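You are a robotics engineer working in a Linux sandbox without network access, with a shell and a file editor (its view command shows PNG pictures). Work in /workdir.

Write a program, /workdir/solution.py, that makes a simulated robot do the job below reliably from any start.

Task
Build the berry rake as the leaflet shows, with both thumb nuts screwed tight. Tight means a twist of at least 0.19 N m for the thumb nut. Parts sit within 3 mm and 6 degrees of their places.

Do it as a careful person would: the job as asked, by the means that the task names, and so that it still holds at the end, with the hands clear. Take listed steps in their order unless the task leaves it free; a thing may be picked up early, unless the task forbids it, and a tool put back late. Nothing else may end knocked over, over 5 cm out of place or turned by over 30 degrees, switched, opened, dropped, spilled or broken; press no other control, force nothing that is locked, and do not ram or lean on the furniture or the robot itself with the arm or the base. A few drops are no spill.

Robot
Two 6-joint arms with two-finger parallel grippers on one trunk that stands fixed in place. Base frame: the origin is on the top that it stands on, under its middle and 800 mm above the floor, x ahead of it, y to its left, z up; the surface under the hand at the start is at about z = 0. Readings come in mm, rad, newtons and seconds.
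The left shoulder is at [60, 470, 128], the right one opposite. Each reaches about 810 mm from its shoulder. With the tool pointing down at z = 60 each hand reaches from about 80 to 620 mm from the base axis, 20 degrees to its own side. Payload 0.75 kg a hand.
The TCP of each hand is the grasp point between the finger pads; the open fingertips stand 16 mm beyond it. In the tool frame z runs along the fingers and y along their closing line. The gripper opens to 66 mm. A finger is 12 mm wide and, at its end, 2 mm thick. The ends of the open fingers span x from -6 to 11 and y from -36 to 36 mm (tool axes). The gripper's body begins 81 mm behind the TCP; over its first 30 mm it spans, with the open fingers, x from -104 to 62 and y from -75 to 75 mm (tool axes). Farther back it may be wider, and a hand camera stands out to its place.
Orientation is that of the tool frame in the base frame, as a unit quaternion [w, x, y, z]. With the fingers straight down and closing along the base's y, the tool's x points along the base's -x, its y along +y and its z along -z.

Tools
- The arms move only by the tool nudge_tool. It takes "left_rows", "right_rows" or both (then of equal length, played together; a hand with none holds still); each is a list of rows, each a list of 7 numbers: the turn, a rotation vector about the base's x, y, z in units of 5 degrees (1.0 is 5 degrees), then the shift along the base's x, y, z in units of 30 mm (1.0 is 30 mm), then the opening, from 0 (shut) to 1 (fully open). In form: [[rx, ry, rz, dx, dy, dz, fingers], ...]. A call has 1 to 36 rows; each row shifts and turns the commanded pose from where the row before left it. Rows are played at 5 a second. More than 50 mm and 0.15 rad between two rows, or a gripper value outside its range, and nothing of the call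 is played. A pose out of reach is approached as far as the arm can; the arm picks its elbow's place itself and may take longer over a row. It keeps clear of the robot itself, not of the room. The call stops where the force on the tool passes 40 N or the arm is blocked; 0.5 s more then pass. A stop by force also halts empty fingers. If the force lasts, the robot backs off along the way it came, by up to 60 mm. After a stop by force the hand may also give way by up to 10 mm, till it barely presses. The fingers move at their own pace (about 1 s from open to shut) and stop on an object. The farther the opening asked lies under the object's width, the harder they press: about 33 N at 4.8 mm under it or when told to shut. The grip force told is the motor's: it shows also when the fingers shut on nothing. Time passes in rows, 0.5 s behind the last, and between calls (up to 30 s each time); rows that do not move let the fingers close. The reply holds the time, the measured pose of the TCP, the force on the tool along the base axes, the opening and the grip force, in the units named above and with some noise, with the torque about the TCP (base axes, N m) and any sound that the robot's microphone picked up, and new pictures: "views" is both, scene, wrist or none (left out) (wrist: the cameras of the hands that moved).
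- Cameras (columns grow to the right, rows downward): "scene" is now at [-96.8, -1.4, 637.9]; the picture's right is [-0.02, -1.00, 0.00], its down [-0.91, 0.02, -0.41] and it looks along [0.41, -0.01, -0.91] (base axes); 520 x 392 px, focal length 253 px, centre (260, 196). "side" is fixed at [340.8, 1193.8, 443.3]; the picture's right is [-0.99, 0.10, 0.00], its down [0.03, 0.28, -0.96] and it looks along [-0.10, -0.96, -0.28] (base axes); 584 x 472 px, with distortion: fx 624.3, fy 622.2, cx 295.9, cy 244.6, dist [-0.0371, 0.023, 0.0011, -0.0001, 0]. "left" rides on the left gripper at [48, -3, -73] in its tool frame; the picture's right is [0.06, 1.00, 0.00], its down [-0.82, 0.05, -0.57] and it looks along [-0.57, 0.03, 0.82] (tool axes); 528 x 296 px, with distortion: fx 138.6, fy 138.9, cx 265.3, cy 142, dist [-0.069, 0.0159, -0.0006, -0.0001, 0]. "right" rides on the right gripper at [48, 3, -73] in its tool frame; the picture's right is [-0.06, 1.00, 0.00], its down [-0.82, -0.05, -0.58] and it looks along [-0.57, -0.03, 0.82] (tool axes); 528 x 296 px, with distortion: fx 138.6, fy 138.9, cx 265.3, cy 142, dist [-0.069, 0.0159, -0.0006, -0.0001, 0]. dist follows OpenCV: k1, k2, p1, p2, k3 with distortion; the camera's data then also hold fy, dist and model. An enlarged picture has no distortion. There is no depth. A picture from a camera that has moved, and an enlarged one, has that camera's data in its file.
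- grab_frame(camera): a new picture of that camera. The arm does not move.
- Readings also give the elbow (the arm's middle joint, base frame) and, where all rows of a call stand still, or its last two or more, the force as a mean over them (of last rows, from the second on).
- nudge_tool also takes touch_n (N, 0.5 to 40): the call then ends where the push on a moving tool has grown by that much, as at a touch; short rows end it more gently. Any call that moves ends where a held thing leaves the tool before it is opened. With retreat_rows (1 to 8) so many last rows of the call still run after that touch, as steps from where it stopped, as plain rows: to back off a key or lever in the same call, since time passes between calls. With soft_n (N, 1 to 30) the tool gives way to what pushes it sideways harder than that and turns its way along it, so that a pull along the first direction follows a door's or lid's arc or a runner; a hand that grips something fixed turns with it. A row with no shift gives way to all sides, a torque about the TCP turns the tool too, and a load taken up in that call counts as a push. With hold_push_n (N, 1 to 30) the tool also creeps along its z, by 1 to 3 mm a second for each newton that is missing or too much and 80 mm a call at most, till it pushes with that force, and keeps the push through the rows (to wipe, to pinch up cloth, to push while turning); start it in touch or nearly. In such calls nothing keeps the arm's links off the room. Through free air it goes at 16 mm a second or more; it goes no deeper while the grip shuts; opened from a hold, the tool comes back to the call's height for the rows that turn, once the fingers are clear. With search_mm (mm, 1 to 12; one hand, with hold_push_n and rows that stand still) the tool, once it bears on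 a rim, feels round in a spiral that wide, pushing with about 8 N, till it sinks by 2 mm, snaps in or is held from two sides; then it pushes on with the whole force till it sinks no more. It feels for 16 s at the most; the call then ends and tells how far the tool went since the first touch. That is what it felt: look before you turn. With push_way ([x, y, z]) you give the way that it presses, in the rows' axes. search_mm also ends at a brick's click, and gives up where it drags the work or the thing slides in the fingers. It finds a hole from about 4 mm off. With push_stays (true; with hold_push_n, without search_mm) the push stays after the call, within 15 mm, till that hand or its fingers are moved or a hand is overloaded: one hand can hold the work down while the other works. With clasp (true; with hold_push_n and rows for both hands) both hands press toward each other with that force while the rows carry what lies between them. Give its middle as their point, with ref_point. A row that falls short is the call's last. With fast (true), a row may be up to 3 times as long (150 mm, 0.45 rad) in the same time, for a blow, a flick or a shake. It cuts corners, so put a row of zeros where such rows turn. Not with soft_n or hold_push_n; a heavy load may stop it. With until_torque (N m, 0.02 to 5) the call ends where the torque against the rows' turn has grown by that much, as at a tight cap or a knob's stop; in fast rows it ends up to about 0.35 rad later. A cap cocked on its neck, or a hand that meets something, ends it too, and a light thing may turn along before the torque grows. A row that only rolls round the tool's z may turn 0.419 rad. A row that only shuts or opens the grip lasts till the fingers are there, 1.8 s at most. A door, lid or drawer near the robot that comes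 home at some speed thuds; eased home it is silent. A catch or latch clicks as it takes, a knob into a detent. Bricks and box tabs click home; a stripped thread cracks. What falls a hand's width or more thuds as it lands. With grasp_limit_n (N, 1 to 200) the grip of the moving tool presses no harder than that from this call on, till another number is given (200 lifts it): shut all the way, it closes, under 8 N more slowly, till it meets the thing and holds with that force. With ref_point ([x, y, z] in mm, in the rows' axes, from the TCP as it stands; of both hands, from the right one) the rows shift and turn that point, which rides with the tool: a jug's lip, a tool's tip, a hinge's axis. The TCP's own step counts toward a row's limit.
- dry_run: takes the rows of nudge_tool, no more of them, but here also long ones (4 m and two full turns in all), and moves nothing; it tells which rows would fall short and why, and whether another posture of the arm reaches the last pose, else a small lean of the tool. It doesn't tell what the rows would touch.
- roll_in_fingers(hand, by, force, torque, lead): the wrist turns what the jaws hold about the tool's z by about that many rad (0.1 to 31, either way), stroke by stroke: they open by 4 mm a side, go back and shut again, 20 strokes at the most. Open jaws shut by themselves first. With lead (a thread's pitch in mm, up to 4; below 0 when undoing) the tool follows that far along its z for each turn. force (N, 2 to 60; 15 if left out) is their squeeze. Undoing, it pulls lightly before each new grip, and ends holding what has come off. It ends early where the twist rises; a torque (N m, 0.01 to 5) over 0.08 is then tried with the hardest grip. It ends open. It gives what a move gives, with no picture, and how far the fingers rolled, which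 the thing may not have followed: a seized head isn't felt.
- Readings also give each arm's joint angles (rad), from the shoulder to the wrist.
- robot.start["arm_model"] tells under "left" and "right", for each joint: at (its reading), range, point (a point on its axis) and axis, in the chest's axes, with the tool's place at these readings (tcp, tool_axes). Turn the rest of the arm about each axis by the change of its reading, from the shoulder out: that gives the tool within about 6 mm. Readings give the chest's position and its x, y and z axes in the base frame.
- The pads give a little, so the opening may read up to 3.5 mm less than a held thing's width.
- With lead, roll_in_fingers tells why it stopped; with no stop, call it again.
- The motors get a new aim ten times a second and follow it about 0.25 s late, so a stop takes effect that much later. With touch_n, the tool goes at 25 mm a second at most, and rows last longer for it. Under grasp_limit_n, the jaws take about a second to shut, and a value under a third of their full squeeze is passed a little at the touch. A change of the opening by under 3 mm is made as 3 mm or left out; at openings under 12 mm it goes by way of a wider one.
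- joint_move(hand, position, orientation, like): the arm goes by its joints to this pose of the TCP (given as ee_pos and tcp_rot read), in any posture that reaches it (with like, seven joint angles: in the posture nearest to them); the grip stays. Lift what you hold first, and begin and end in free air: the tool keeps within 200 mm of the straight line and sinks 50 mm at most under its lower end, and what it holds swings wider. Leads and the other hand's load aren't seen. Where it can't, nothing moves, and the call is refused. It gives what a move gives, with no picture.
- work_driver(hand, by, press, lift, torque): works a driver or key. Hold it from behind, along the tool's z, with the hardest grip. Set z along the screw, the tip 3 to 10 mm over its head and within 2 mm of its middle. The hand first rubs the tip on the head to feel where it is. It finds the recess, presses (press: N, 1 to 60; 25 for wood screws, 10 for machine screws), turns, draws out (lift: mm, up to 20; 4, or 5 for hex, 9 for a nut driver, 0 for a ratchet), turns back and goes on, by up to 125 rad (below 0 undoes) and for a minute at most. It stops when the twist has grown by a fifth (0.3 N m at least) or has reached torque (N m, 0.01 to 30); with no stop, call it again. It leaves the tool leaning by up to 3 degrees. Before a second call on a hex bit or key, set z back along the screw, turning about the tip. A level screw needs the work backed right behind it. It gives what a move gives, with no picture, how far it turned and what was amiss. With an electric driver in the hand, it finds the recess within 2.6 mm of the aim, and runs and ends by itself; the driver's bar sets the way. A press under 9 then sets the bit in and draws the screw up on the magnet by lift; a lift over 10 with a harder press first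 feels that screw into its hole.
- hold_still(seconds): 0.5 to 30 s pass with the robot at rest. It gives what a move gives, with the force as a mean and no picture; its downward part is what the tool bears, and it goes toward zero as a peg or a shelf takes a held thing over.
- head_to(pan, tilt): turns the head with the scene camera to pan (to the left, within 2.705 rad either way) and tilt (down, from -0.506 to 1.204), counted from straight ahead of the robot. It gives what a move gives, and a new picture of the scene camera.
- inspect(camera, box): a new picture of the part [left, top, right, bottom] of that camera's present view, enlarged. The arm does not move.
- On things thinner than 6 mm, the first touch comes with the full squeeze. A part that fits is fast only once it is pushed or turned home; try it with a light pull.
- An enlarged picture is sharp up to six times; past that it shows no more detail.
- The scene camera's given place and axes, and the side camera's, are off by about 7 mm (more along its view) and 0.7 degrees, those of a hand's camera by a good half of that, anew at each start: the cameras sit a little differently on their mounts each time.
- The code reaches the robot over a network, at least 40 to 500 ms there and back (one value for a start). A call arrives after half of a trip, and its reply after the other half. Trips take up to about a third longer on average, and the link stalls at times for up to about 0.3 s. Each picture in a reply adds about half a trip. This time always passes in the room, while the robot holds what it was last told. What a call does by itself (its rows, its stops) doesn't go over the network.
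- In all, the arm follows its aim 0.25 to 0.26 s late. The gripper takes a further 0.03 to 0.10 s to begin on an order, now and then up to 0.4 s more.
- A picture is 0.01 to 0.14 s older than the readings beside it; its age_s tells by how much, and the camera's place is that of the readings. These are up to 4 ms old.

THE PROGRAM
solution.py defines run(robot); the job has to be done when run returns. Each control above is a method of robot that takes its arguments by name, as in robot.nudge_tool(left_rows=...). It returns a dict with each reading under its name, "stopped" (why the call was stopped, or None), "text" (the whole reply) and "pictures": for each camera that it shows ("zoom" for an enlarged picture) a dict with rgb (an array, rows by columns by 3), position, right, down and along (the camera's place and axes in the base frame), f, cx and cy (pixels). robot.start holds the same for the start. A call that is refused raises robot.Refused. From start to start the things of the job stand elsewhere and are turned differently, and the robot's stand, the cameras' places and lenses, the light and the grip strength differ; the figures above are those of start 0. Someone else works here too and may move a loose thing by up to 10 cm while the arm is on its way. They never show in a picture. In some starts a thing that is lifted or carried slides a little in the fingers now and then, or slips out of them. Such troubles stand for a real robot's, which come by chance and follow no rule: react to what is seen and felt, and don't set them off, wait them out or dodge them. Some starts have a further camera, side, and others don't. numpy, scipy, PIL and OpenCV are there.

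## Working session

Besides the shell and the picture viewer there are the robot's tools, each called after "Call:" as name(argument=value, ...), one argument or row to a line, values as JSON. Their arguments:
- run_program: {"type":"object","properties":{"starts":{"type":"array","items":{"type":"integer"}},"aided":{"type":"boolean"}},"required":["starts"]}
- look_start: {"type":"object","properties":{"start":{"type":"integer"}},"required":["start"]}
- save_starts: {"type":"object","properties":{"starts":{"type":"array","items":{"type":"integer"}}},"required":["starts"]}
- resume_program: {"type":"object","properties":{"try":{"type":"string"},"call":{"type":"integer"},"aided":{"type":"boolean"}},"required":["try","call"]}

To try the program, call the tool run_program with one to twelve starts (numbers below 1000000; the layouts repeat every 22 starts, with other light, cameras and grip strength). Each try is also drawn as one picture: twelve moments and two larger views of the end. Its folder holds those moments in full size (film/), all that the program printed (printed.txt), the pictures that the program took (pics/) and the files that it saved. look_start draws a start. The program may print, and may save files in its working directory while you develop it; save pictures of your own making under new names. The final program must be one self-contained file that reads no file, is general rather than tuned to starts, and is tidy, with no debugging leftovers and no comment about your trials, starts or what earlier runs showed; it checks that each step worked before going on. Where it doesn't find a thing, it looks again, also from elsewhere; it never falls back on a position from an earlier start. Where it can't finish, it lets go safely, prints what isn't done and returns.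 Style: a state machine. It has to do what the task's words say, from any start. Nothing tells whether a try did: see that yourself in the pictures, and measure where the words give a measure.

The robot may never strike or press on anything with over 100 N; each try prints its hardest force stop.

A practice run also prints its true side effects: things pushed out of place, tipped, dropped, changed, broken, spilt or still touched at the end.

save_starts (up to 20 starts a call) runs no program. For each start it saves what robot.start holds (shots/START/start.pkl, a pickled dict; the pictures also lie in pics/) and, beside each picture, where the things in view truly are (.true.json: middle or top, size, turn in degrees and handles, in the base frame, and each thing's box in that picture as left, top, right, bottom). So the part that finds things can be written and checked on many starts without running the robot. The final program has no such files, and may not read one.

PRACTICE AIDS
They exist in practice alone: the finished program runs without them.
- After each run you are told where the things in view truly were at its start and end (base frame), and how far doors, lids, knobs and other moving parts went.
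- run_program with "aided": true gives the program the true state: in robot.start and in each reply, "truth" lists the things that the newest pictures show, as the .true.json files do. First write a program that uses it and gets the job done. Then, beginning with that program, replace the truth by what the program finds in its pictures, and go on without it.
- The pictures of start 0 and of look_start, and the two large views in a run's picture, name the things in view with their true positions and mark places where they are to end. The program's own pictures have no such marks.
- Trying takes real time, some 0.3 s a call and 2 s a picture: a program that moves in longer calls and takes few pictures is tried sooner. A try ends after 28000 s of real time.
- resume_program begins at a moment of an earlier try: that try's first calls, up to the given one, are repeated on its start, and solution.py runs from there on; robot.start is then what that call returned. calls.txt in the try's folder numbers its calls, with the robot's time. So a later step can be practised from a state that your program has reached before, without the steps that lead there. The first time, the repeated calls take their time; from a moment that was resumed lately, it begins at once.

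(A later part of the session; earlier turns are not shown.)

```bash
cd /workdir && ls -la . src dev runs && cat build.sh && cat src/10_geom.py
```

```text
.:
total 88
drwxr-xr-x  9 agent agent  4096 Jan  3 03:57 .
drwxr-xr-x 22 root  root   4096 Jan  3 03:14 ..
-rwxr-xr-x  1 agent agent   156 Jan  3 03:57 build.sh
drwxr-xr-x  2 agent agent  4096 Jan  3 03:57 dev
drwxr-xr-x  2 agent agent  4096 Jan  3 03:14 pics
drwxr-xr-x  8 agent agent  4096 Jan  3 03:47 runs
drwxr-xr-x 22 agent agent  4096 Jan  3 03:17 shots
-rw-r--r--  1 agent agent 41210 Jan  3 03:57 solution.py
drwxr-xr-x  2 agent agent  4096 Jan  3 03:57 src
drwxr-xr-x  3 agent agent  4096 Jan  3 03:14 start0
drwxr-xr-x  2 agent agent  4096 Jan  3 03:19 tools

dev:
total 44
drwxr-xr-x 2 agent agent 4096 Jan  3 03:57 .
drwxr-xr-x 9 agent agent 4096 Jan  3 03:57 ..
-rw-r--r-- 1 agent agent 2941 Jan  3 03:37 ba.py
-rw-r--r-- 1 agent agent 1327 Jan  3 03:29 dv.py
-rw-r--r-- 1 agent agent 1049 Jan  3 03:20 e1.py
-rw-r--r-- 1 agent agent 1588 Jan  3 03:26 e2.py
-rw-r--r-- 1 agent agent 1912 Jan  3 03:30 e3.py
-rw-r--r-- 1 agent agent 1158 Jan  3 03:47 e4.py
-rw-r--r-- 1 agent agent 2538 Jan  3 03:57 e5.py
-rw-r--r-- 1 agent agent 1961 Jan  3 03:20 lib0.py
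-rw-r--r-- 1 agent agent 3017 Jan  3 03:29 models_param.py

runs:
total 32
drwxr-xr-x 8 agent agent 4096 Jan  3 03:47 .
drwxr-xr-x 9 agent agent 4096 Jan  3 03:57 ..
drwxr-xr-x 4 agent agent 4096 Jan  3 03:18 002_start0
drwxr-xr-x 4 agent agent 4096 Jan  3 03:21 003_start0
drwxr-xr-x 4 agent agent 4096 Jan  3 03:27 004_start0
drwxr-xr-x 4 agent agent 4096 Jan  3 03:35 005_start1
drwxr-xr-x 4 agent agent 4096 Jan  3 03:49 006_start2
drwxr-xr-x 4 agent agent 4096 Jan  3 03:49 006_start4

src:
total 52
drwxr-xr-x 2 agent agent  4096 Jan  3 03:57 .
drwxr-xr-x 9 agent agent  4096 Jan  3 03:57 ..
-rw-r--r-- 1 agent agent  7069 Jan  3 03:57 10_geom.py
-rw-r--r-- 1 agent agent 11789 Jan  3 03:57 20_vision.py
-rw-r--r-- 1 agent agent  5284 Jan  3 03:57 25_parts.py
-rw-r--r-- 1 agent agent 14530 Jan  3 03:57 40_arm.py
#!/bin/bash
# usage: build.sh [extra dev files]
cd /workdir; cat src/*.py "$@" > solution.py; python3 -c "import ast;ast.parse(open('solution.py').read())"
import numpy as np
import cv2
from scipy.spatial import ConvexHull
from scipy.spatial.transform import Rotation


# ---------------------------------------------------------------- poses (4 x 4, mm)

def pose(x=0.0, y=0.0, z=0.0, rx=0.0, ry=0.0, rz=0.0):
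    """A pose from a place and turns in degrees about x, then y, then z."""
    T = np.eye(4)
    T[:3, :3] = Rotation.from_euler('xyz', [rx, ry, rz], degrees=True).as_matrix()
    T[:3, 3] = x, y, z
    return T


def frame(R, p):
    T = np.eye(4)
    T[:3, :3], T[:3, 3] = R, p
    return T


def inv(T):
    return frame(T[:3, :3].T, -T[:3, :3].T @ T[:3, 3])


def apply(T, P):
    return np.asarray(P, float) @ T[:3, :3].T + T[:3, 3]


def unit(v):
    v = np.asarray(v, float)
    return v / np.maximum(np.linalg.norm(v, axis=-1, keepdims=True), 1e-12)


def turn_matrix(vector):
    return cv2.Rodrigues(np.asarray(vector, float))[0]


def turn_vector(R):
    return Rotation.from_matrix(R[:3, :3]).as_rotvec()


def twisted(T, twist, pivot):
    """T turned by twist[:3] (rad) about pivot and then shifted by twist[3:]."""
    R = turn_matrix(twist[:3])
    return frame(R @ T[:3, :3], R @ (T[:3, 3] - pivot) + pivot + twist[3:])


def twist_between(A, B, pivot=None):
    """The twist that takes A to B, about pivot (A's origin if left out)."""
    pivot = A[:3, 3] if pivot is None else pivot
    M = B @ inv(A)
    return np.r_[turn_vector(M), apply(M, pivot) - pivot]


def shifted(T, x=0.0, y=0.0, z=0.0):
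    return pose(x, y, z) @ T


def yaw_of(T):
    return float(np.degrees(np.arctan2(T[1, 0], T[0, 0])))


def tilt_of(T):
    return float(np.degrees(np.arccos(np.clip(T[2, 2], -1, 1))))


def wrap(angle, period=360.0):
    return (angle + period / 2) % period - period / 2


# ---------------------------------------------------------------- shapes

class Solid:
    """A convex solid: its bounding planes and its edges."""

    def __init__(self, points, drawn=True):
        self.points, self.drawn = np.asarray(points, float), drawn
        hull = ConvexHull(self.points)
        faces = hull.equations
        self.planes = faces[np.unique(faces.round(4) + 0.0, axis=0, return_index=True)[1]]
        self.edges = []
        for i, (corners, others) in enumerate(zip(hull.simplices, hull.neighbors)):
            for k, j in enumerate(others):
                if j > i and faces[i, :3] @ faces[j, :3] < 0.9999:
                    a, b = self.points[np.delete(corners, k)]
                    self.edges.append((a, b, faces[i, :3], faces[j, :3]))

    def holds(self, P, margin=0.0):
        return (P @ self.planes[:, :3].T + self.planes[:, 3] < margin).all(axis=1)


def box(xs, ys, zs, drawn=True):
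    return Solid([(x, y, z) for x in xs for y in ys for z in zs], drawn)


def slab(outline, ys, drawn=True):
    """An outline in x and z, drawn out along y."""
    return Solid([(x, y, z) for x, z in outline for y in ys], drawn)


def lathe(profile, place=None, sides=24, drawn=True):
    """A turned solid about the z of place, from (radius, height) pairs."""
    angles = np.arange(sides) * 2 * np.pi / sides
    points = [(r * np.cos(a), r * np.sin(a), z) for r, z in profile for a in angles]
    return Solid(points if place is None else apply(place, points), drawn)


def rod(a, b, radius, sides=8, drawn=True):
    a, b = np.asarray(a, float), np.asarray(b, float)
    turn = Rotation.align_vectors([b - a], [[0, 0, 1]])[0].as_matrix()
    return lathe([(radius, 0), (radius, np.linalg.norm(b - a))], frame(turn, a), sides, drawn)


class Shape:
    """Convex solids and the rims of bores, with sample points along all their edges."""
    STEP = 2.5

    def __init__(self, solids, bores=(), rough=None):
        self.solids = list(solids)
        self.rough = rough or self.solids
        rows = [self._edge_rows(s) for s in self.solids if s.drawn]
        rows += [self._rim_rows(*bore) for bore in bores]
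        self.rows = np.vstack(rows) if rows else np.zeros((0, 14))
        corners = np.vstack([s.points for s in self.solids])
        self.low, self.high = corners.min(axis=0), corners.max(axis=0)
        self.middle = (self.low + self.high) / 2
        self.corners = np.array([(x, y, z) for x in (0, 1) for y in (0, 1) for z in (0, 1)]) * (self.high - self.low) + self.low
        cloud = np.vstack([corners, self.rows[:, :3]])
        self.cloud = cloud[np.unique(np.round(cloud / 7), axis=0, return_index=True)[1]]

    def _edge_rows(self, solid):
        """Per sample: point, tangent, both face normals, length, and whether only an outline shows it."""
        rows = []
        for a, b, n1, n2 in solid.edges:
            length = np.linalg.norm(b - a)
            count = max(1, int(round(length / self.STEP)))
            rest = np.r_[(b - a) / length, n1, n2, length / count, n1 @ n2 > 0.85]
            points = a + np.outer((np.arange(count) + 0.5) / count, b - a)
            rows.append(np.c_[points, np.tile(rest, (count, 1))])
        rows = np.vstack(rows)
        P, n1, n2 = rows[:, :3], rows[:, 6:9], rows[:, 9:12]
        out, across = unit(n1 + n2), unit(n1 - n2)
        covered = np.zeros((3, len(rows)), bool)
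        for other in self.solids:
            if other is not solid:
                for k, way in enumerate((out, across, -across)):
                    covered[k] |= other.holds(P + 0.2 * way)
        free = ~covered.any(axis=0)
        crease = covered[0] & (covered[1] ^ covered[2])
        return rows[free | crease]

    @staticmethod
    def _rim_rows(centre, radius, up):
        angles = np.arange(20) * 2 * np.pi / 20
        ring = np.c_[np.cos(angles), np.sin(angles), 0 * angles]
        normal = np.tile([0.0, 0.0, up], (20, 1))
        return np.c_[centre + radius * ring, np.cross(normal, ring), normal, normal,
                     np.full(20, 2 * radius * 2 * np.pi / 20), np.zeros(20)]

    def distance(self, P, far=40.0):
        """About how far the nearest of the points lies from the shape; below zero inside it."""
        P = P[((P > self.low - far) & (P < self.high + far)).all(axis=1)]
        if not len(P):
            return far
        return min(far, *((P @ s.planes[:, :3].T + s.planes[:, 3]).max(axis=1).min() for s in self.rough))

    def hides(self, P, eye):
        """Which of the points this shape hides from the eye, all in the shape's frame."""
        hidden = np.zeros(len(P), bool)
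        near = np.flatnonzero(_pierces(np.r_[np.c_[np.eye(3), -self.high], np.c_[-np.eye(3), self.low]], P, eye, 0.0))
        for solid in self.solids:
            if len(near):
                hit = _pierces(solid.planes, P[near], eye, 0.12)
                hidden[near[hit]] = True
                near = near[~hit]
        return hidden


def _pierces(planes, P, eye, shrink):
    start = P @ planes[:, :3].T + (planes[:, 3] + shrink)
    slope = (planes[:, :3] @ eye + planes[:, 3] + shrink) - start
    slope[np.abs(slope) < 1e-9] = 1e-9
    t = -start / slope
    enter = np.maximum(np.where(slope < 0, t, 0).max(axis=1), 0)
    return enter < np.minimum(np.where(slope > 0, t, 1).min(axis=1), 1)
```

```bash
cd /workdir && cat src/20_vision.py src/25_parts.py
```

```text
# ---------------------------------------------------------------- pictures and model fitting

class View:
    """A picture with its camera; place is the camera's pose in the frame that one works in."""
    BINS = 8

    def __init__(self, picture, place=None):
        self.rgb = np.ascontiguousarray(picture['rgb'][:, :, :3]).astype(np.float32)
        self.height, self.width = self.rgb.shape[:2]
        self.focal = np.array([picture['f'], picture.get('fy', picture['f'])], float)
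        self.centre = np.array([picture['cx'], picture['cy']], float) - 0.5
        self.dist = picture.get('dist')
        self.place = camera_pose(picture) if place is None else place
        self._oriented = None

    @property
    def eye(self):
        return self.place[:3, 3]

    def project(self, P):
        Q = (np.asarray(P, float) - self.eye) @ self.place[:3, :3]
        xy = Q[..., :2] / np.maximum(Q[..., 2:], 1e-3)
        if self.dist is not None:
            r2 = np.minimum((xy ** 2).sum(axis=-1, keepdims=True), 6.0)
            xy = xy * (1 + self.dist[0] * r2 + self.dist[1] * r2 ** 2)
        return xy * self.focal + self.centre

    def ray(self, uv):
        xy = (np.asarray(uv, float) - self.centre) / self.focal
        return np.concatenate([xy, np.ones_like(xy[..., :1])], axis=-1) @ self.place[:3, :3].T

    def on_level(self, uv, z):
        ray = self.ray(uv)
        return self.eye + ray * (z - self.eye[2]) / ray[..., 2:]

    def inside(self, uv, border=3):
        return ((uv >= border) & (uv <= np.array([self.width, self.height]) - 1 - border)).all(axis=-1)

    def sample(self, uv):
        flat = uv.reshape(len(uv), -1, 2).astype(np.float32)
        colours = cv2.remap(self.rgb, flat, None, cv2.INTER_LINEAR, borderMode=cv2.BORDER_REPLICATE)
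        return colours.reshape(uv.shape[:-1] + (3,))

    def oriented(self):
        """Half-size maps of edge strength, one for each direction of the edge's normal."""
        if self._oriented is None:
            log = np.log(cv2.GaussianBlur(self.rgb, (0, 0), 0.9) + 14)
            gx, gy = (_tinted(cv2.Sobel(log, cv2.CV_32F, a, 1 - a) / 4) for a in (1, 0))
            xx, xy, yy = ((a * b).sum(axis=2) for a, b in ((gx, gx), (gx, gy), (gy, gy)))
            power = np.hypot(xx - yy, 2 * xy)
            angle = 0.5 * np.arctan2(2 * xy, xx - yy)
            strength = power / (power + 0.10 ** 2)
            maps = []
            for k in range(self.BINS):
                layer = (strength * np.cos(angle - k * np.pi / self.BINS) ** 8).astype(np.float32)
                layer = cv2.GaussianBlur(cv2.dilate(layer, np.ones((3, 3))), (0, 0), 1.2)[::2, ::2]
                maps.append(layer - 0.6 * cv2.blur(layer, (15, 15)))
            self._oriented = np.array(maps)
        return self._oriented


def camera_pose(picture):
    axes = np.array([picture['right'], picture['down'], picture['along']], float).T
    return frame(Rotation.from_matrix(axes).as_matrix(), picture['position'])


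def _tinted(change):
    """A change of colour with the change of hue stressed, as shadows change mostly brightness."""
    grey = change.mean(axis=-1, keepdims=True)
    return 0.577 * grey + 1.3 * (change - grey)


def spread(tilt, yaw, lateral, height):
    """Standard deviations of a pose in degrees and mm, as a twist."""
    return np.r_[np.radians([tilt, tilt, yaw]), lateral, lateral, height]


class Outline:
    """The edge samples of a group of shapes that one view shows."""

    def __init__(self, view, group, T, occluders, limit):
        everything = [(shape, T @ place) for shape, place in group] + list(occluders)
        points, tangents, lengths = [], [], []
        for shape, place in group:
            rows, here = shape.rows, T @ place
            sight = unit(apply(inv(here), view.eye) - rows[:, :3])
            f1, f2 = (sight * rows[:, 6:9]).sum(axis=1), (sight * rows[:, 9:12]).sum(axis=1)
            rows = rows[np.where(rows[:, 13] > 0, f1 * f2 < 0, np.maximum(f1, f2) > 0.03)]
            P = apply(here, rows[:, :3])
            keep = view.inside(view.project(P)) & ((P - view.eye) @ view.place[:3, 2] > 15)
            points.append(P[keep])
            tangents.append(rows[keep, 3:6] @ here[:3, :3].T)
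            lengths.append(rows[keep, 12])
        P, D, length = np.vstack(points), np.vstack(tangents), np.concatenate(lengths)
        pixels = np.linalg.norm(view.project(P + D * 0.1) - view.project(P), axis=1) * 10 * length
        chance = np.minimum(pixels / 4, 1)
        chance *= min(1.0, 1.5 * limit / max(chance.sum(), 1))
        keep = (np.arange(len(P)) * 0.6180339887) % 1 < chance
        P, D = P[keep], D[keep]
        for shape, place in everything:
            back = inv(place)
            keep = ~shape.hides(apply(back, P), apply(back, view.eye))
            P, D = P[keep], D[keep]
        self.view, self.P, self.D = view, apply(inv(T), P), D @ T[:3, :3]

    def at(self, T):
        """The samples' places, pixels and picture normals with the group at T."""
        P = apply(T, self.P)
        uv = self.view.project(P)
        along = unit(self.view.project(P + self.D @ T[:3, :3].T * 0.1) - uv)
        return P, uv, np.c_[-along[:, 1], along[:, 0]]

    def slopes(self, P, normal, pivot):
        """How far each sample moves along its normal for a twist about pivot."""
        uv = self.view.project(P)
        g = np.stack([((self.view.project(P + 0.05 * e) - uv) * normal).sum(axis=1) / 0.05 for e in np.eye(3)], axis=1)
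        return np.c_[np.cross(P - pivot, g), g]

    def edges(self, uv, normal, reach):
        """Offsets and strengths of the picture's edges along each normal."""
        steps = np.arange(-reach - 3, reach + 4)
        along = np.c_[normal[:, 1], -normal[:, 0]]
        grid = (uv[:, None, None] + steps[None, :, None, None] * normal[:, None, None]
                + np.array([-2.0, -1, 0, 1, 2])[None, None, :, None] * along[:, None, None])
        profile = self.view.sample(grid).mean(axis=2)
        change = profile[:, 3:-1] - profile[:, 1:-3]
        level = (profile[:, 4:] + profile[:, :-4]) / 2 + 14
        size = np.linalg.norm(change, axis=2)
        before, here, after = size[:, :-2], size[:, 1:-1], size[:, 2:]
        power = (_tinted(change / level)[:, 1:-1] ** 2).sum(axis=2)
        strength = power / (power + 0.09 ** 2) * (0.6 + 0.4 * power / (power + 0.4 ** 2))
        strength *= (here >= before) & (here > after)
        offset = np.clip(0.5 * (before - after) / np.minimum(before - 2 * here + after, -1e-6), -0.5, 0.5)
        return steps[3:-3] + offset, strength


class Fit:
    """A fitted pose, the share of its edges that the pictures bear out, and how sure it is."""

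    def __init__(self, T, match=0.0, count=0, evidence=None, merit=-np.inf):
        self.T, self.match, self.count, self.evidence, self.merit = T, match, count, evidence, merit

    def good(self, match=0.4, count=40):
        return self.match >= match and self.count >= count


class Fitter:
    """Fits a rigid group of shapes to views, given a guess and its spread or covariance about a pivot."""

    def __init__(self, views, group, guess, sigma, occluders=(), pivot=None, axes=None):
        self.views, self.guess, self.occluders = views, guess, occluders
        self.group = [(group, np.eye(4))] if isinstance(group, Shape) else group
        self.pivot = guess[:3, 3] if pivot is None else np.asarray(pivot, float)
        self.root = np.diag(sigma) if np.ndim(sigma) == 1 else np.linalg.cholesky(sigma)
        if axes is not None:
            self.root = np.kron(np.eye(2), axes[:3, :3]) @ self.root
        self.stiffness = np.linalg.inv(self.root @ self.root.T)

    def outlines(self, T, limit):
        found = [Outline(view, self.group, T, self.occluders, limit) for view in self.views]
        return [o for o in found if len(o.P) > 3]

    def refine(self, T, widths=(3.0, 2.0, 1.3, 0.9, 0.7), limit=700):
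        """Pulls the outline onto the nearest edges, with ever less tolerance."""
        result, outlines = Fit(T), []
        for stage, width in enumerate(widths):
            if stage % 3 == 0:
                outlines = self.outlines(T, limit)
            if not outlines:
                return Fit(T)
            J, offsets, strengths = [], [], []
            for outline in outlines:
                P, uv, normal = outline.at(T)
                offset, strength = outline.edges(uv, normal, int(2.5 * width + 1.5))
                J.append(outline.slopes(P, normal, self.pivot))
                offsets.append(offset)
                strengths.append(strength * outline.view.inside(uv)[:, None])
            J, offsets, strengths = np.vstack(J), np.vstack(offsets), np.vstack(strengths)
            strayed, step = twist_between(self.guess, T, self.pivot), np.zeros(6)
            for _ in range(5):
                pull = strengths * np.exp(-0.5 * ((offsets - (J @ step)[:, None]) / width) ** 2)
                share = pull / (pull.sum(axis=1, keepdims=True) + 0.25)
                gain = 0.15 / width ** 2
                H = gain * (J.T * share.sum(axis=1)) @ J + self.stiffness
                step = np.linalg.solve(H, gain * J.T @ (share * offsets).sum(axis=1) - self.stiffness @ strayed)
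            T = twisted(T, step, self.pivot)
            strayed += step
            match = float(pull.max(axis=1).mean())
            merit = match - 0.004 * strayed @ self.stiffness @ strayed
            result = Fit(T, match, len(J), H - self.stiffness, merit)
        return result

    def guesses(self, tries, keep):
        """The most promising poses: draws from the spread, each slid over the first view."""
        outline = Outline(self.views[0], self.group, self.guess, self.occluders, 220)
        if len(outline.P) < 10:
            return []
        view, maps = outline.view, outline.view.oriented()
        P, uv, _ = outline.at(self.guess)
        slide = np.array([outline.slopes(P, np.tile(e, (len(P), 1)), self.pivot).mean(axis=0) for e in np.eye(2)]) @ self.root
        solve = np.linalg.pinv(slide)
        reach = int(np.clip(1.5 * np.linalg.norm(slide, axis=1).max(), 3, 60))
        padded = np.pad(maps, ((0, 0), (reach, reach), (reach, reach)))
        moves = 2.0 * np.stack(np.meshgrid(*[np.arange(-reach, reach + 1)] * 2), axis=-1)
        cost = 0.004 * ((moves @ solve.T) ** 2).sum(axis=-1)
        draws = np.random.default_rng(0).normal(size=(tries, 6)) * 1.2
        draws[0] = 0
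        found = []
        for draw in draws - draws @ (solve @ slide).T:
            T = twisted(self.guess, self.root @ draw, self.pivot)
            _, uv, normal = outline.at(T)
            ok = view.inside(uv, 1)
            bins = np.round(np.arctan2(normal[ok, 1], normal[ok, 0]) * View.BINS / np.pi).astype(int) % View.BINS
            score = np.zeros(cost.shape, np.float32)
            for k, (u, v) in zip(bins, np.round(uv[ok] / 2).astype(int)):
                score += padded[k, v:v + 2 * reach + 1, u:u + 2 * reach + 1]
            score = score / len(uv) - cost - 0.002 * draw @ draw
            best = np.unravel_index(score.argmax(), score.shape)
            found.append((score[best], T, uv.mean(axis=0) + moves[best]))
        poses = []
        for _, T, aim in sorted(found, key=lambda f: -f[0])[:keep]:
            for _ in range(2):
                T = twisted(T, self.root @ solve @ (aim - outline.at(T)[1].mean(axis=0)), self.pivot)
            poses.append(T)
        return poses

    def search(self, tries=60, keep=6, seeds=()):
        """The best fit anywhere within the spread."""
        starts = [self.guess] + list(seeds) + self.guesses(tries, keep)
        best = max((self.refine(T, (5.0, 3.5, 2.4, 1.6, 1.1), 300) for T in starts), key=lambda f: f.merit)
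        return self.refine(best.T, (1.6, 1.1, 0.8, 0.7))


# ---------------------------------------------------------------- the kit (mm)
# Every part has its z up and its x toward the rake's back, as it sits in the finished rake.

def _body():
    solids = [box((-57.5, 57.5), (-76, 76), (0, 10)),
              box((49.3, 57.5), (-60.5, 60.5), (10, 65.8)),
              box((30.5, 49.3), (-60.5, 60.5), (58.8, 65.8))]
    for k in (1, -1):
        solids += [box((-57.5, 48), (55.1 * k, 61.05 * k), (10, 20)),
                   box((-57.5, 48), (69.95 * k, 76 * k), (10, 20)),
                   box((-57.5, -43), (61.05 * k, 69.95 * k), (10, 20)),
                   box((38, 48), (61.05 * k, 69.95 * k), (10, 20)),
                   lathe([(3, 10), (3, 97), (2, 98)], pose(14.5, 50 * k)),
                   lathe([(3, 10), (3, 26.5), (1.8, 28)], pose(-43.5, 35 * k))]
    return Shape(solids)


def _comb():
    bar = box((-10.9, 10.9), (-52.7, 52.7), (0, 14))
    tines = []
    for y in np.arange(-7, 8) * 6.96:
        tines += [rod((-10.9, y, 4), (-66.3, y, 4), 1.0, 12), rod((-66.3, y, 4), (-80.8, y, 10.3), 1.0, 12)]
    rough = [bar, box((-66, -11), (-50, 50), (3, 5)), slab([(-66, 3), (-66, 5), (-81, 11.3), (-81, 9.3)], (-50, 50))]
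    return Shape([bar] + tines, [((0, y, 14), 3.75, 1) for y in (35, -35)], rough)


def _side():
    ys = (-3.95, 3.95)
    return Shape([slab([(-89.9, 10.2), (-89.9, 20), (-10.2, 56), (5.4, 56), (7.6, 53.8), (7.6, 10.2)], ys),
                  box((7.6, 14.4), ys, (10.2, 47)),
                  slab([(14.4, 10.2), (14.4, 53.8), (16.6, 56), (89.9, 56), (89.9, 10.2)], ys),
                  box((-10, 70), ys, (0, 10.2))])


def _gate():
    return Shape([lathe([(2.75, -69.3), (2.75, 69.3)], pose(rx=90)),
                  lathe([(4.25, -52), (4.25, 52)], pose(rx=90)),
                  box((-1.25, 1.25), (-52, 52), (-30, -2))])


def _handle():
    return Shape([box((-12.9, 12.9), (-62, 62), (0, 6)),
                  lathe([(8, 6), (8, 47)]),
                  lathe([(8, -45), (11, -42), (11, 42), (8, 45)], pose(z=47, ry=90))],
                 [((0, y, 6), 4.0, 1) for y in (50, -50)])


def _board():
    solids = [box((-112.5, 112.5), (-350, 350), (0, 13))]
    for k in (1, -1):
        solids += [box((x + 4.8 * k, x + 11.5 * k), (170.2, 249.8), (13, 29)) for x in (30, 85)]
        solids.append(box((-75 + 1.8 * k, -75 + 8.6 * k), (-190, -110), (13, 24)))
    return Shape(solids)


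BODY, COMB, SIDE, GATE, HANDLE, BOARD = _body(), _comb(), _side(), _gate(), _handle(), _board()
TOP = Shape([box((-29, 29), (-72, 72), (0, 10))], [((15, y, 10), 3.75, 1) for y in (50, -50)])
NUT = Shape([lathe([(12.85, 5), (12.85, 16)]), lathe([(6.8, 0), (6.8, 5)])], [((0, 0, 16), 3.2, 1), ((0, 0, 0), 3.2, -1)])
BOARD_TOP = 13.0

# Where the board's holders present their parts, in the board's frame.
BODY_HOME = pose(32.5, 0, 13)
SIDE_HOMES = (pose(30, 240, 13, rz=-90), pose(85, 240, 13, rz=-90))
GATE_HOME = pose(-75, -150, 43)
TOP_HOME = pose(65, -172, 23)
HANDLE_HOME = pose(48, -300, 13, rz=90)

# Where the leaflet puts the parts, in the body's frame.
COMB_SEAT = pose(-43.5, 0, 10)
SIDE_SEATS = {'right': pose(-32.5, -65.5, 10), 'left': pose(-32.5, 65.5, 10)}
GATE_SEAT = pose(-21.5, 0, 59.75)
TOP_SEAT = pose(-0.5, 0, 66)
HANDLE_SEAT = pose(14.5, 0, 76)
NUT_SEATS = {'right': pose(14.5, -50, 82), 'left': pose(14.5, 50, 82)}
STUD_TOP = 98.0


# ---------------------------------------------------------------- the gripper, in the tool frame

def _finger(k, margin=0.0):
    """One finger with its tip at y = 0, as the hand's camera sees it."""
    def level(z, xs, ys):
        return [(x + dx, k * (y + dy), z) for x, dx in zip(xs, (-margin, margin)) for y, dy in zip(ys, (-margin, margin))]
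    wedge = level(16 + margin, (-2.5, 7.5), (0, 1.1)) + level(-34, (-24.5, 15.6), (7.3, 30.2))
    root = level(-34, (-18, 20), (4, 19)) + level(-52, (-25, 30), (6, 26)) + level(-75, (-28, 32), (6, 30))
    return Shape([Solid(wedge), Solid(root, drawn=False)])


def _lattice(xs, ys, zs, step=13.0):
    axes = [np.linspace(a, b, int(np.ceil(abs(b - a) / step)) + 1) for a, b in (xs, ys, zs)]
    return np.stack(np.meshgrid(*axes), axis=-1).reshape(-1, 3)


FINGERS = {k: _finger(k) for k in (1, -1)}
FINGER_MASKS = {k: _finger(k, 0.7) for k in (1, -1)}
TIP_X, TIP_Z = 2.5, 16.0
FINGER_CLOUD = np.vstack([_lattice((TIP_X - half, TIP_X + half), (0.1 * h, min(1 + 0.47 * h, 26)), (TIP_Z - h,) * 2, 6.0)
                          for h in (0, 3, 7, 12, 18, 24, 30, 37, 45, 55, 65, 78, 90) for half in [min(5 + 0.345 * h, 28)]])
PALM_CLOUD = np.vstack([_lattice((-20, 25), (-75, 75), (-81, -108), 16), _lattice((30, 62), (-12, 12), (-62, -100)),
                        _lattice((-112, -56), (-24, 24), (-92, -140), 25), _lattice((-30, 30), (-30, 30), (-120, -220), 35)])


def gripper_cloud(opening):
    finger = FINGER_CLOUD + (0, opening / 2, 0)
    return np.vstack([finger, finger * (1, -1, 1), PALM_CLOUD])


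def grasp(x, y, z, yaw, lean=0.0):
    """The tool's pose with its fingertips at a point, pointing down and leaning about its closing line.

    With yaw 0 the fingers close along y and the hand's camera is on the -x side;
    a lean above 0 moves the wrist to the camera's side.
    """
    return pose(x, y, z, rz=yaw) @ pose(ry=180 - lean) @ pose(-TIP_X, 0, -TIP_Z)
```

```bash
cd /workdir && cat src/40_arm.py dev/e5.py dev/dv.py
```

```text
# ---------------------------------------------------------------- the arms

class Setback(Exception):
    """A step didn't work; the state machine decides what to try next."""


class Link:
    """The robot with its newest readings."""

    def __init__(self, robot):
        self.robot, self.readings = robot, robot.start

    def call(self, tool, **arguments):
        reply = getattr(self.robot, tool)(**arguments)
        if 'left_ee_pos' in reply:
            self.readings = reply
        return reply

    def enlarge(self, camera, whole, points, most=6.0):
        """An enlarged picture that holds the points; whole is a View with that camera's lens and place."""
        size = np.array([whole.width, whole.height], float)
        uv = np.clip(whole.project(points), 0, size)
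        half = size / 2 * np.clip((np.ptp(uv, axis=0) / size).max(), 1 / most, 1)
        middle = np.clip((uv.min(axis=0) + uv.max(axis=0)) / 2, half, size - half)
        return self.call('inspect', camera=camera, box=np.r_[middle - half, middle + half].round(1).tolist())['pictures']['zoom']


class Arm:
    """One arm. Its poses are true ones: the readings with a calibration learnt from its camera."""
    FULL_OPENING = 66.0
    LONGEST_REACH = 594.0
    # Calibration: joint zeros, sag of three joints, shift of the foot, twist of the camera's mount.
    DOUBT = np.r_[np.radians([1.0, 1.5, 1.5, 2.5, 2.5, 3.0, 0.3, 0.3, 0.3]), 9, 9, 1.5, np.radians([0.5] * 3), 3, 3, 7]
    SCATTER = np.radians([0.06, 0.07, 0.07, 0.08, 0.08, 0.1])

    def __init__(self, link, name):
        self.link, self.name = link, name
        start = link.robot.start
        model = start['arm_model'][name]
        chest = frame(np.array(start['chest axes']).T, start['chest position'])
        self.used = [j for j, axis in enumerate(model['axis']) if np.linalg.norm(axis) > 0.5]
        self.axes = unit(np.array(model['axis'])[self.used] @ chest[:3, :3].T)
        self.points = apply(chest, np.array(model['point'])[self.used])
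        self.zero = np.array(model['at'])[self.used]
        self.range = np.array(model['range'])[self.used]
        self.end = chest @ frame(Rotation.from_matrix(np.array(model['tool_axes']).T).as_matrix(), model['tcp'])
        self.shoulder = self.points[1]
        self.side = np.sign(self.shoulder[1])
        self.lens = start['pictures'][name]
        self.given_mount = inv(self.end) @ camera_pose(self.lens)
        self.error, self.covariance = np.zeros(len(self.DOUBT)), np.diag(self.DOUBT ** 2)
        self.sightings = []
        self.slack = np.zeros(6)
        self.order = start[name + '_opening']
        self.held, self.in_hand = None, None
        self.read()

    # ---- kinematics

    def chain(self, q):
        """The tool's pose, the Jacobian and the joints' places at these angles."""
        T, axes, points = np.eye(4), [], []
        for axis, point, angle in zip(self.axes, self.points, q - self.zero):
            axes.append(T[:3, :3] @ axis)
            points.append(apply(T, point))
            R = turn_matrix(axis * angle)
            T = T @ frame(R, point - R @ point)
        T, axes, points = T @ self.end, np.array(axes), np.array(points)
        return T, np.r_[axes.T, np.cross(axes, T[:3, 3] - points).T], points

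    def true_tool(self, q, error=None):
        error = self.error if error is None else error
        J = self.chain(q)[1]
        sag = np.zeros(6)
        sag[[1, 2, 4]] = error[6:9] * J[5, [1, 2, 4]] / (500, 300, 200)
        return shifted(self.chain(q + error[:6] + sag)[0], *error[9:12])

    def mount(self, error=None):
        error = self.error if error is None else error
        return self.given_mount @ twisted(np.eye(4), error[12:], np.zeros(3))

    def solve(self, T, margin=0.0):
        """The joint angles for a true pose of the tool, or None where it is out of reach."""
        wrist = apply(T, (0, 0, -200)) - self.error[9:12] - self.shoulder
        if not 150 < np.linalg.norm(wrist) < self.LONGEST_REACH - margin or np.hypot(*wrist[:2]) < 70:
            return None
        q = np.array([np.arctan2(-self.side * wrist[1], wrist[0]), 0.1, 1.6, 0.0, 1.3, 0.0])
        q[5] = wrap(q[5] + turn_vector(T @ inv(self.chain(q)[0])) @ self.chain(q)[1][:3, 5], 2 * np.pi)
        for _ in range(30):
            miss = twist_between(self.true_tool(q), T)
            if np.abs(miss[:3]).max() < 2e-4 and np.abs(miss[3:]).max() < 0.03:
                q[5] = wrap(q[5], 2 * np.pi)
                within = (q > self.range[:, 0] + 0.06).all() and (q < self.range[:, 1] - 0.06).all()
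                return q if within and q[4] > 0.25 else None
            step = np.linalg.lstsq(self.chain(q)[1], miss, rcond=None)[0]
            q = q + step * min(1.0, 0.4 / np.abs(step).max())
        return None

    # ---- readings and pictures

    def read(self, given=None):
        """Takes over the newest readings; the tool's pose as read sharpens the rounded joint angles."""
        readings = self.link.readings
        weight = 1 / np.array([3e-4] * 3 + [0.1] * 3)
        if given is None:
            w, x, y, z = readings[self.name + '_tcp_rot']
            given = frame(Rotation.from_quat([x, y, z, w]).as_matrix(), readings[self.name + '_ee_pos'])
            weight[:3] /= 2.5
        q = np.array(readings[self.name + '_joint angles'])[self.used]
        T, J, _ = self.chain(q)
        A = np.r_[J * weight[:, None], np.eye(6) / 5e-4]
        self.q = q + np.linalg.lstsq(A, np.r_[twist_between(T, given) * weight, np.zeros(6)], rcond=None)[0]
        self.tool = self.true_tool(self.q)
        self.opening = readings[self.name + '_opening']
        self.force = np.array(readings[self.name + '_wrist_force'])

    def view(self, points=None, most=6.0):
        """A picture of these points, or else of all that lies ahead of the fingers."""
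        if points is None:
            points = apply(self.tool @ self.mount(), [(x, y, 100) for x in (-95, 95) for y in (-85, 15)])
        picture = self.link.enlarge(self.name, View(self.lens, self.tool @ self.mount()), points, most)
        self.read(camera_pose(picture) @ inv(self.given_mount))
        return View(picture, self.tool @ self.mount())

    def finger_masks(self):
        return [(shape, self.tool @ pose(y=k * self.opening / 2)) for k, shape in FINGER_MASKS.items()]

    # ---- calibration

    def _camera(self, q, error):
        """The camera's pose at these joint angles; with none, its pose in the tool frame."""
        return self.mount(error) if q is None else self.true_tool(q, error) @ self.mount(error)

    def _camera_slopes(self, q, pivot):
        here = self._camera(q, self.error)
        return np.array([twist_between(here, self._camera(q, self.error + step), pivot) / step.sum()
                         for step in np.diag(self.DOUBT * 1e-3)]).T

    def doubt(self):
        """The covariance of the camera's pose now, about the TCP."""
        G = self._camera_slopes(self.q, self.tool[:3, 3])
        return G @ self.covariance @ G.T + np.diag(spread(0.25, 0.25, 0.6, 0.6) ** 2)

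    def learn(self, q, camera, pivot, evidence):
        """Adds a measured pose of the camera and fits the calibration to all such poses anew."""
        noise = np.linalg.inv(evidence + np.diag(spread(20, 20, 50, 50) ** -2)) + np.diag(spread(0.12, 0.12, 0.3, 0.3) ** 2)
        self.sightings.append([q, camera, pivot, np.linalg.inv(noise), None])
        for again in range(2):
            H, b = np.diag(self.DOUBT ** -2), -self.error / self.DOUBT ** 2
            for sighting in self.sightings:
                q, camera, pivot, weight, G = sighting
                if G is None or len(self.sightings) < 5:
                    G = sighting[4] = self._camera_slopes(q, pivot)
                miss = twist_between(self._camera(q, self.error), camera, pivot)
                if again:
                    weight = weight / (1 + miss @ weight @ miss / 25)
                H, b = H + G.T @ weight @ G, b + G.T @ weight @ miss
            self.covariance = np.linalg.inv(H)
            self.error = self.error + self.covariance @ b
        self.tool = self.true_tool(self.q)

    def sight_fingers(self):
        """Measures where the camera sits against the open fingertips."""
        tips = [(x, y, z) for x, z in ((14, 24), (-8, -8)) for y in (-50, 50)]
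        view = self.view(apply(self.tool, tips))
        view.place = self.mount()
        fingers = [(shape, pose(y=k * self.opening / 2)) for k, shape in FINGERS.items()]
        pivot = np.array([0, 0, TIP_Z])
        G = self._camera_slopes(None, pivot)
        fit = Fitter([view], fingers, np.eye(4), G @ self.covariance @ G.T, pivot=pivot).search(30)
        if fit.good(0.45, 30):
            self.learn(None, inv(fit.T) @ view.place, pivot, fit.evidence)
        return fit.good(0.45, 30)

    # ---- moving

    def _play(self):
        """Half the band within which friction holds each joint against its motor."""
        reach = abs(self.chain(self.q)[1][5, 1])
        return np.radians([0.28, 0.08 + 0.0012 * reach, 0.33, 0.1, 0.16, 0.26])

    def send(self, poses, rest=1, **options):
        """Plays the steps between these poses, as the motors count them; returns the last reply."""
        fingers = float(np.clip(self.order / self.FULL_OPENING, 0, 1))
        rows = [twist_between(a, b) for a, b in zip(poses, poses[1:])] + [np.zeros(6)] * rest
        rows = [np.r_[np.degrees(row[:3]) / 5, row[3:] / 30, fingers].round(5).tolist() for row in rows]
        for first in range(0, len(rows), 36):
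            reply = self.link.call('nudge_tool', **{self.name + '_rows': rows[first:first + 36]}, **options)
            if reply['stopped']:
                break
        self.read()
        return reply

    def drive(self, path, chosen=None, eagerness=0.8, **options):
        """Follows a list of joint angles; each joint's aim leads it by what friction holds back."""
        before, play = self.q, self._play()
        start = command = before + self.slack * play
        poses, last, slack = [self.chain(start)[0]], before, self.slack
        for q in path:
            moving = np.abs(q - last) > np.radians(0.05) if chosen is None else chosen
            going = np.sign(q - last)
            lead = np.where(going * slack > eagerness, slack, eagerness * going)
            slack = np.where(moving, lead, slack if chosen is None else 0.6 * slack)
            command, last = q + slack * play, q
            poses.append(self.chain(command)[0])
        reply = self.send(poses, **options)
        went = self.q - before
        self.slack = np.clip((command - self.q) / play, -1, 1)
        self.slack = np.where((np.abs(went) > np.radians(0.12)) & (went * slack > 0), np.sign(went), self.slack)
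        if reply['stopped']:
            self.slack = np.zeros(6)
        return reply

    def line(self, A, B, pace=25.0):
        """Joint angles that take the TCP straight from A to B, or None."""
        qa = self.q if A is None else self.solve(A)
        A = self.tool if A is None else A
        qb = self.solve(B)
        if qa is None or qb is None:
            return None
        count = int(np.ceil(max(np.linalg.norm(B[:3, 3] - A[:3, 3]) / pace, np.abs(qb - qa).max() * 200 / pace,
                                np.linalg.norm(turn_vector(B @ inv(A))) * 220 / pace, 0.5)))
        path = []
        for share in np.arange(1, count) / count:
            q = qa + share * (qb - qa)
            aim = frame(self.true_tool(q)[:3, :3], A[:3, 3] + share * (B[:3, 3] - A[:3, 3]))
            for _ in range(4):
                step = np.linalg.lstsq(self.chain(q)[1], twist_between(self.true_tool(q), aim), rcond=None)[0]
                q = q + step * min(1.0, 0.3 / max(np.abs(step).max(), 1e-9))
            path.append(q)
        return path + [qb]

    def move(self, goal, pace=20.0, **options):
        path = self.line(None, goal, pace)
        if path is None:
            raise Setback('out of reach')
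        return self.drive(path, **options)

    def trim(self, goal, points, height=0.5, big=True, **options):
        """One small step toward the goal that counts the points' sideways miss most.

        Only those joints move whose scatter is worth it. Returns False where none is.
        """
        J = self.chain(self.q)[1]
        levers = apply(self.tool, points) - self.tool[:3, 3]
        rows = [np.c_[np.cross(lever, np.eye(3)), np.eye(3)] * np.array([[1], [1], [height]]) for lever in levers]
        A = np.vstack([np.vstack(rows) / np.sqrt(len(rows)), np.c_[np.diag([28, 28, 15]), np.zeros((3, 3))]])
        miss, AJ = A @ twist_between(self.tool, goal), A @ J
        scatter = (np.linalg.norm(AJ, axis=0) * self.SCATTER) ** 2
        best = (miss @ miss, np.zeros(6, bool), np.zeros(6))
        for code in range(1, 64):
            chosen = (code >> np.arange(6)) & 1 > 0
            if big or not chosen[:3].any():
                step = np.zeros(6)
                step[chosen] = np.linalg.lstsq(AJ[:, chosen], miss, rcond=None)[0]
                cost = ((AJ @ step - miss) ** 2).sum() + 0.5 * scatter[chosen].sum()
                if cost < best[0]:
                    best = (cost, chosen, step)
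        if best[1].any():
            self.drive([self.q + best[2]], best[1], 0.7, **options)
        return bool(best[1].any())

    def miss(self, goal, points):
        """The points' largest sideways miss, their mean miss in height and the tool's turn off the goal."""
        gaps = apply(goal, points) - apply(self.tool, points)
        return np.hypot(gaps[:, 0], gaps[:, 1]).max(), gaps[:, 2].mean(), np.degrees(np.linalg.norm(turn_vector(goal @ inv(self.tool))))

    def settle(self, goal, points=((TIP_X, 0, TIP_Z),), within=0.5, height=1.0, tries=12):
        """Brings points of the tool frame to their places, against the joints' friction."""
        if np.linalg.norm(goal[:3, 3] - self.tool[:3, 3]) > 6 or self.miss(goal, points)[2] > 3:
            self.move(goal, 10.0)
        for _ in range(tries):
            sideways, up, turn = self.miss(goal, points)
            if sideways < within and abs(up) < height and turn < 1.0:
                return True
            if not self.trim(goal, points, min(1.0, within / height)):
                break
        return False

    def grip(self, opening, **options):
        """Sets the fingers and waits for them; returns the opening reached."""
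        self.order = float(np.clip(opening, 0, self.FULL_OPENING))
        self.send([], rest=3, **options)
        return self.opening
import pickle
def run(robot):
    link=Link(robot); arms=[Arm(link,n) for n in('right','left')]
    for a in arms:
        up=shifted(a.tool,z=max(0,265-a.tool[2,3]))
        if a.solve(up) is not None: a.move(up,40)
        a.move(grasp(150,370*a.side,250,0),40)
    r=link.call('head_to',pan=0.0,tilt=1.0); whole=View(r['pictures']['scene'])
    pics=[r['pictures']['scene']]
    yb=[t for t in r['truth'] if 'parts board' in t['name']][0]['centre'][1] if isinstance(r['truth'],list) else [t for t in r['truth']['things'] if 'parts board' in t['name']][0]['centre'][1]
    pics.append(link.enlarge('scene',whole,apply(pose(298,yb),[(x,y,z) for x in(-150,120) for y in(-380,60) for z in(0,60)])))
    pics.append(link.enlarge('scene',whole,apply(pose(298,yb),[(x,y,z) for x in(-230,120) for y in(-20,480) for z in(0,40)])))
    ts=r['truth'] if isinstance(r['truth'],list) else r['truth']['things']
    for t in ts:
        if t['name'] in('thumb nut','steel comb'): pics.append(link.enlarge('scene',whole,[t['centre']]))
    pickle.dump((pics,ts),open('survey.pkl','wb'))
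    B=pose(298,yb)
    H=[(BOARD,B),(BODY,B@BODY_HOME),(GATE,B@GATE_HOME),(TOP,B@TOP_HOME),(HANDLE,B@HANDLE_HOME)]+[(SIDE,B@h) for h in SIDE_HOMES]
    a=arms[0]
    print('fingers',a.sight_fingers(),a.error[12:].round(3))
    for p in [(300,yb-20,150,0,0),(330,yb-40,150,90,0),(340,yb-230,130,90,0),(300,yb-130,140,180,0),(250,yb-40,140,0,25),(330,yb-30,140,-70,0)]:
        a.move(grasp(*p),30,rest=2)
        v=a.view(); D=a.doubt(); piv=a.tool[:3,3]
        f=Fitter([v],H,np.eye(4),D,a.finger_masks(),pivot=piv).search()
        t=twist_between(np.eye(4),f.T,piv)
        print(p,round(f.match,2),f.count,np.degrees(t[:3]).round(2),t[3:].round(2),'sd',np.degrees(np.sqrt(np.diag(D))[:3]).round(2),np.sqrt(np.diag(D))[3:].round(1))
        a.learn(a.q,inv(f.T)@v.place,piv,f.evidence)
    e=a.error; print(np.degrees(e[:9]).round(2),e[9:12].round(1),np.degrees(e[12:15]).round(2),e[15:].round(1))
    for q,c,p,w,G in a.sightings:
        t=twist_between(a._camera(q,a.error),c,p); print('  res',np.degrees(t[:3]).round(2),t[3:].round(2))
    pts=[(0,35,20),(0,-35,20)]
    for p in [(300,yb,150,90,0),(300,yb,143,90,0),(301,yb+1,140,90,0),(250,yb-120,140,0,0),(250,yb-120,135,0,0)]:
        g=grasp(*p); c0=link.readings['clock']
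        if np.linalg.norm(g[:3,3]-a.tool[:3,3])>6: a.move(g)
        out=[]
        for i in range(8):
            out.append('%.2f/%.1f/%.1f'%a.miss(g,pts))
            if not a.trim(g,pts): break
        print(p,' '.join(out))
import json,glob,pickle,time,sys,os
from PIL import Image
for f in sorted(glob.glob('/workdir/src/[12]*.py')): exec(open(f).read())
def load(path):
    path=path.replace('.png','')
    p=json.load(open(path+'.json')); p['rgb']=np.array(Image.open(path+'.png').convert('RGB')); return p
def overlay(view,items,occ=(),s=2,gamma=0.7):
    im=(255*(view.rgb/255)**gamma).astype(np.uint8); im=cv2.resize(im,None,fx=s,fy=s,interpolation=cv2.INTER_CUBIC)
    for n,(g,T) in enumerate(items):
        g=[(g,np.eye(4))] if isinstance(g,Shape) else g
        others=[(sh,TT@pl) for m,(gg,TT) in enumerate(items) if m!=n for sh,pl in ([(gg,np.eye(4))] if isinstance(gg,Shape) else gg)]
        o=Outline(view,g,T,list(occ)+others,5000)
        for u,v in o.at(T)[1]:
            cv2.circle(im,(int(((u+.5)*s-.5)*16),int(((v+.5)*s-.5)*16)),14,[(0,255,0),(0,255,255),(255,0,255)][n%3],-1,cv2.LINE_AA,4)
    return im
def tile(ims,cols,out='/tmp/o.png'):
    w=max(i.shape[1] for i in ims);h=max(i.shape[0] for i in ims)
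    W=np.zeros((h*((len(ims)+cols-1)//cols),w*cols,3),np.uint8)
    for k,i in enumerate(ims): W[h*(k//cols):h*(k//cols)+i.shape[0],w*(k%cols):w*(k%cols)+i.shape[1]]=i
    Image.fromarray(W).save(out)
def tw(t): return np.r_[np.degrees(t[:3]),t[3:]].round(2)
np.set_printoptions(suppress=True,linewidth=200,precision=2)
```

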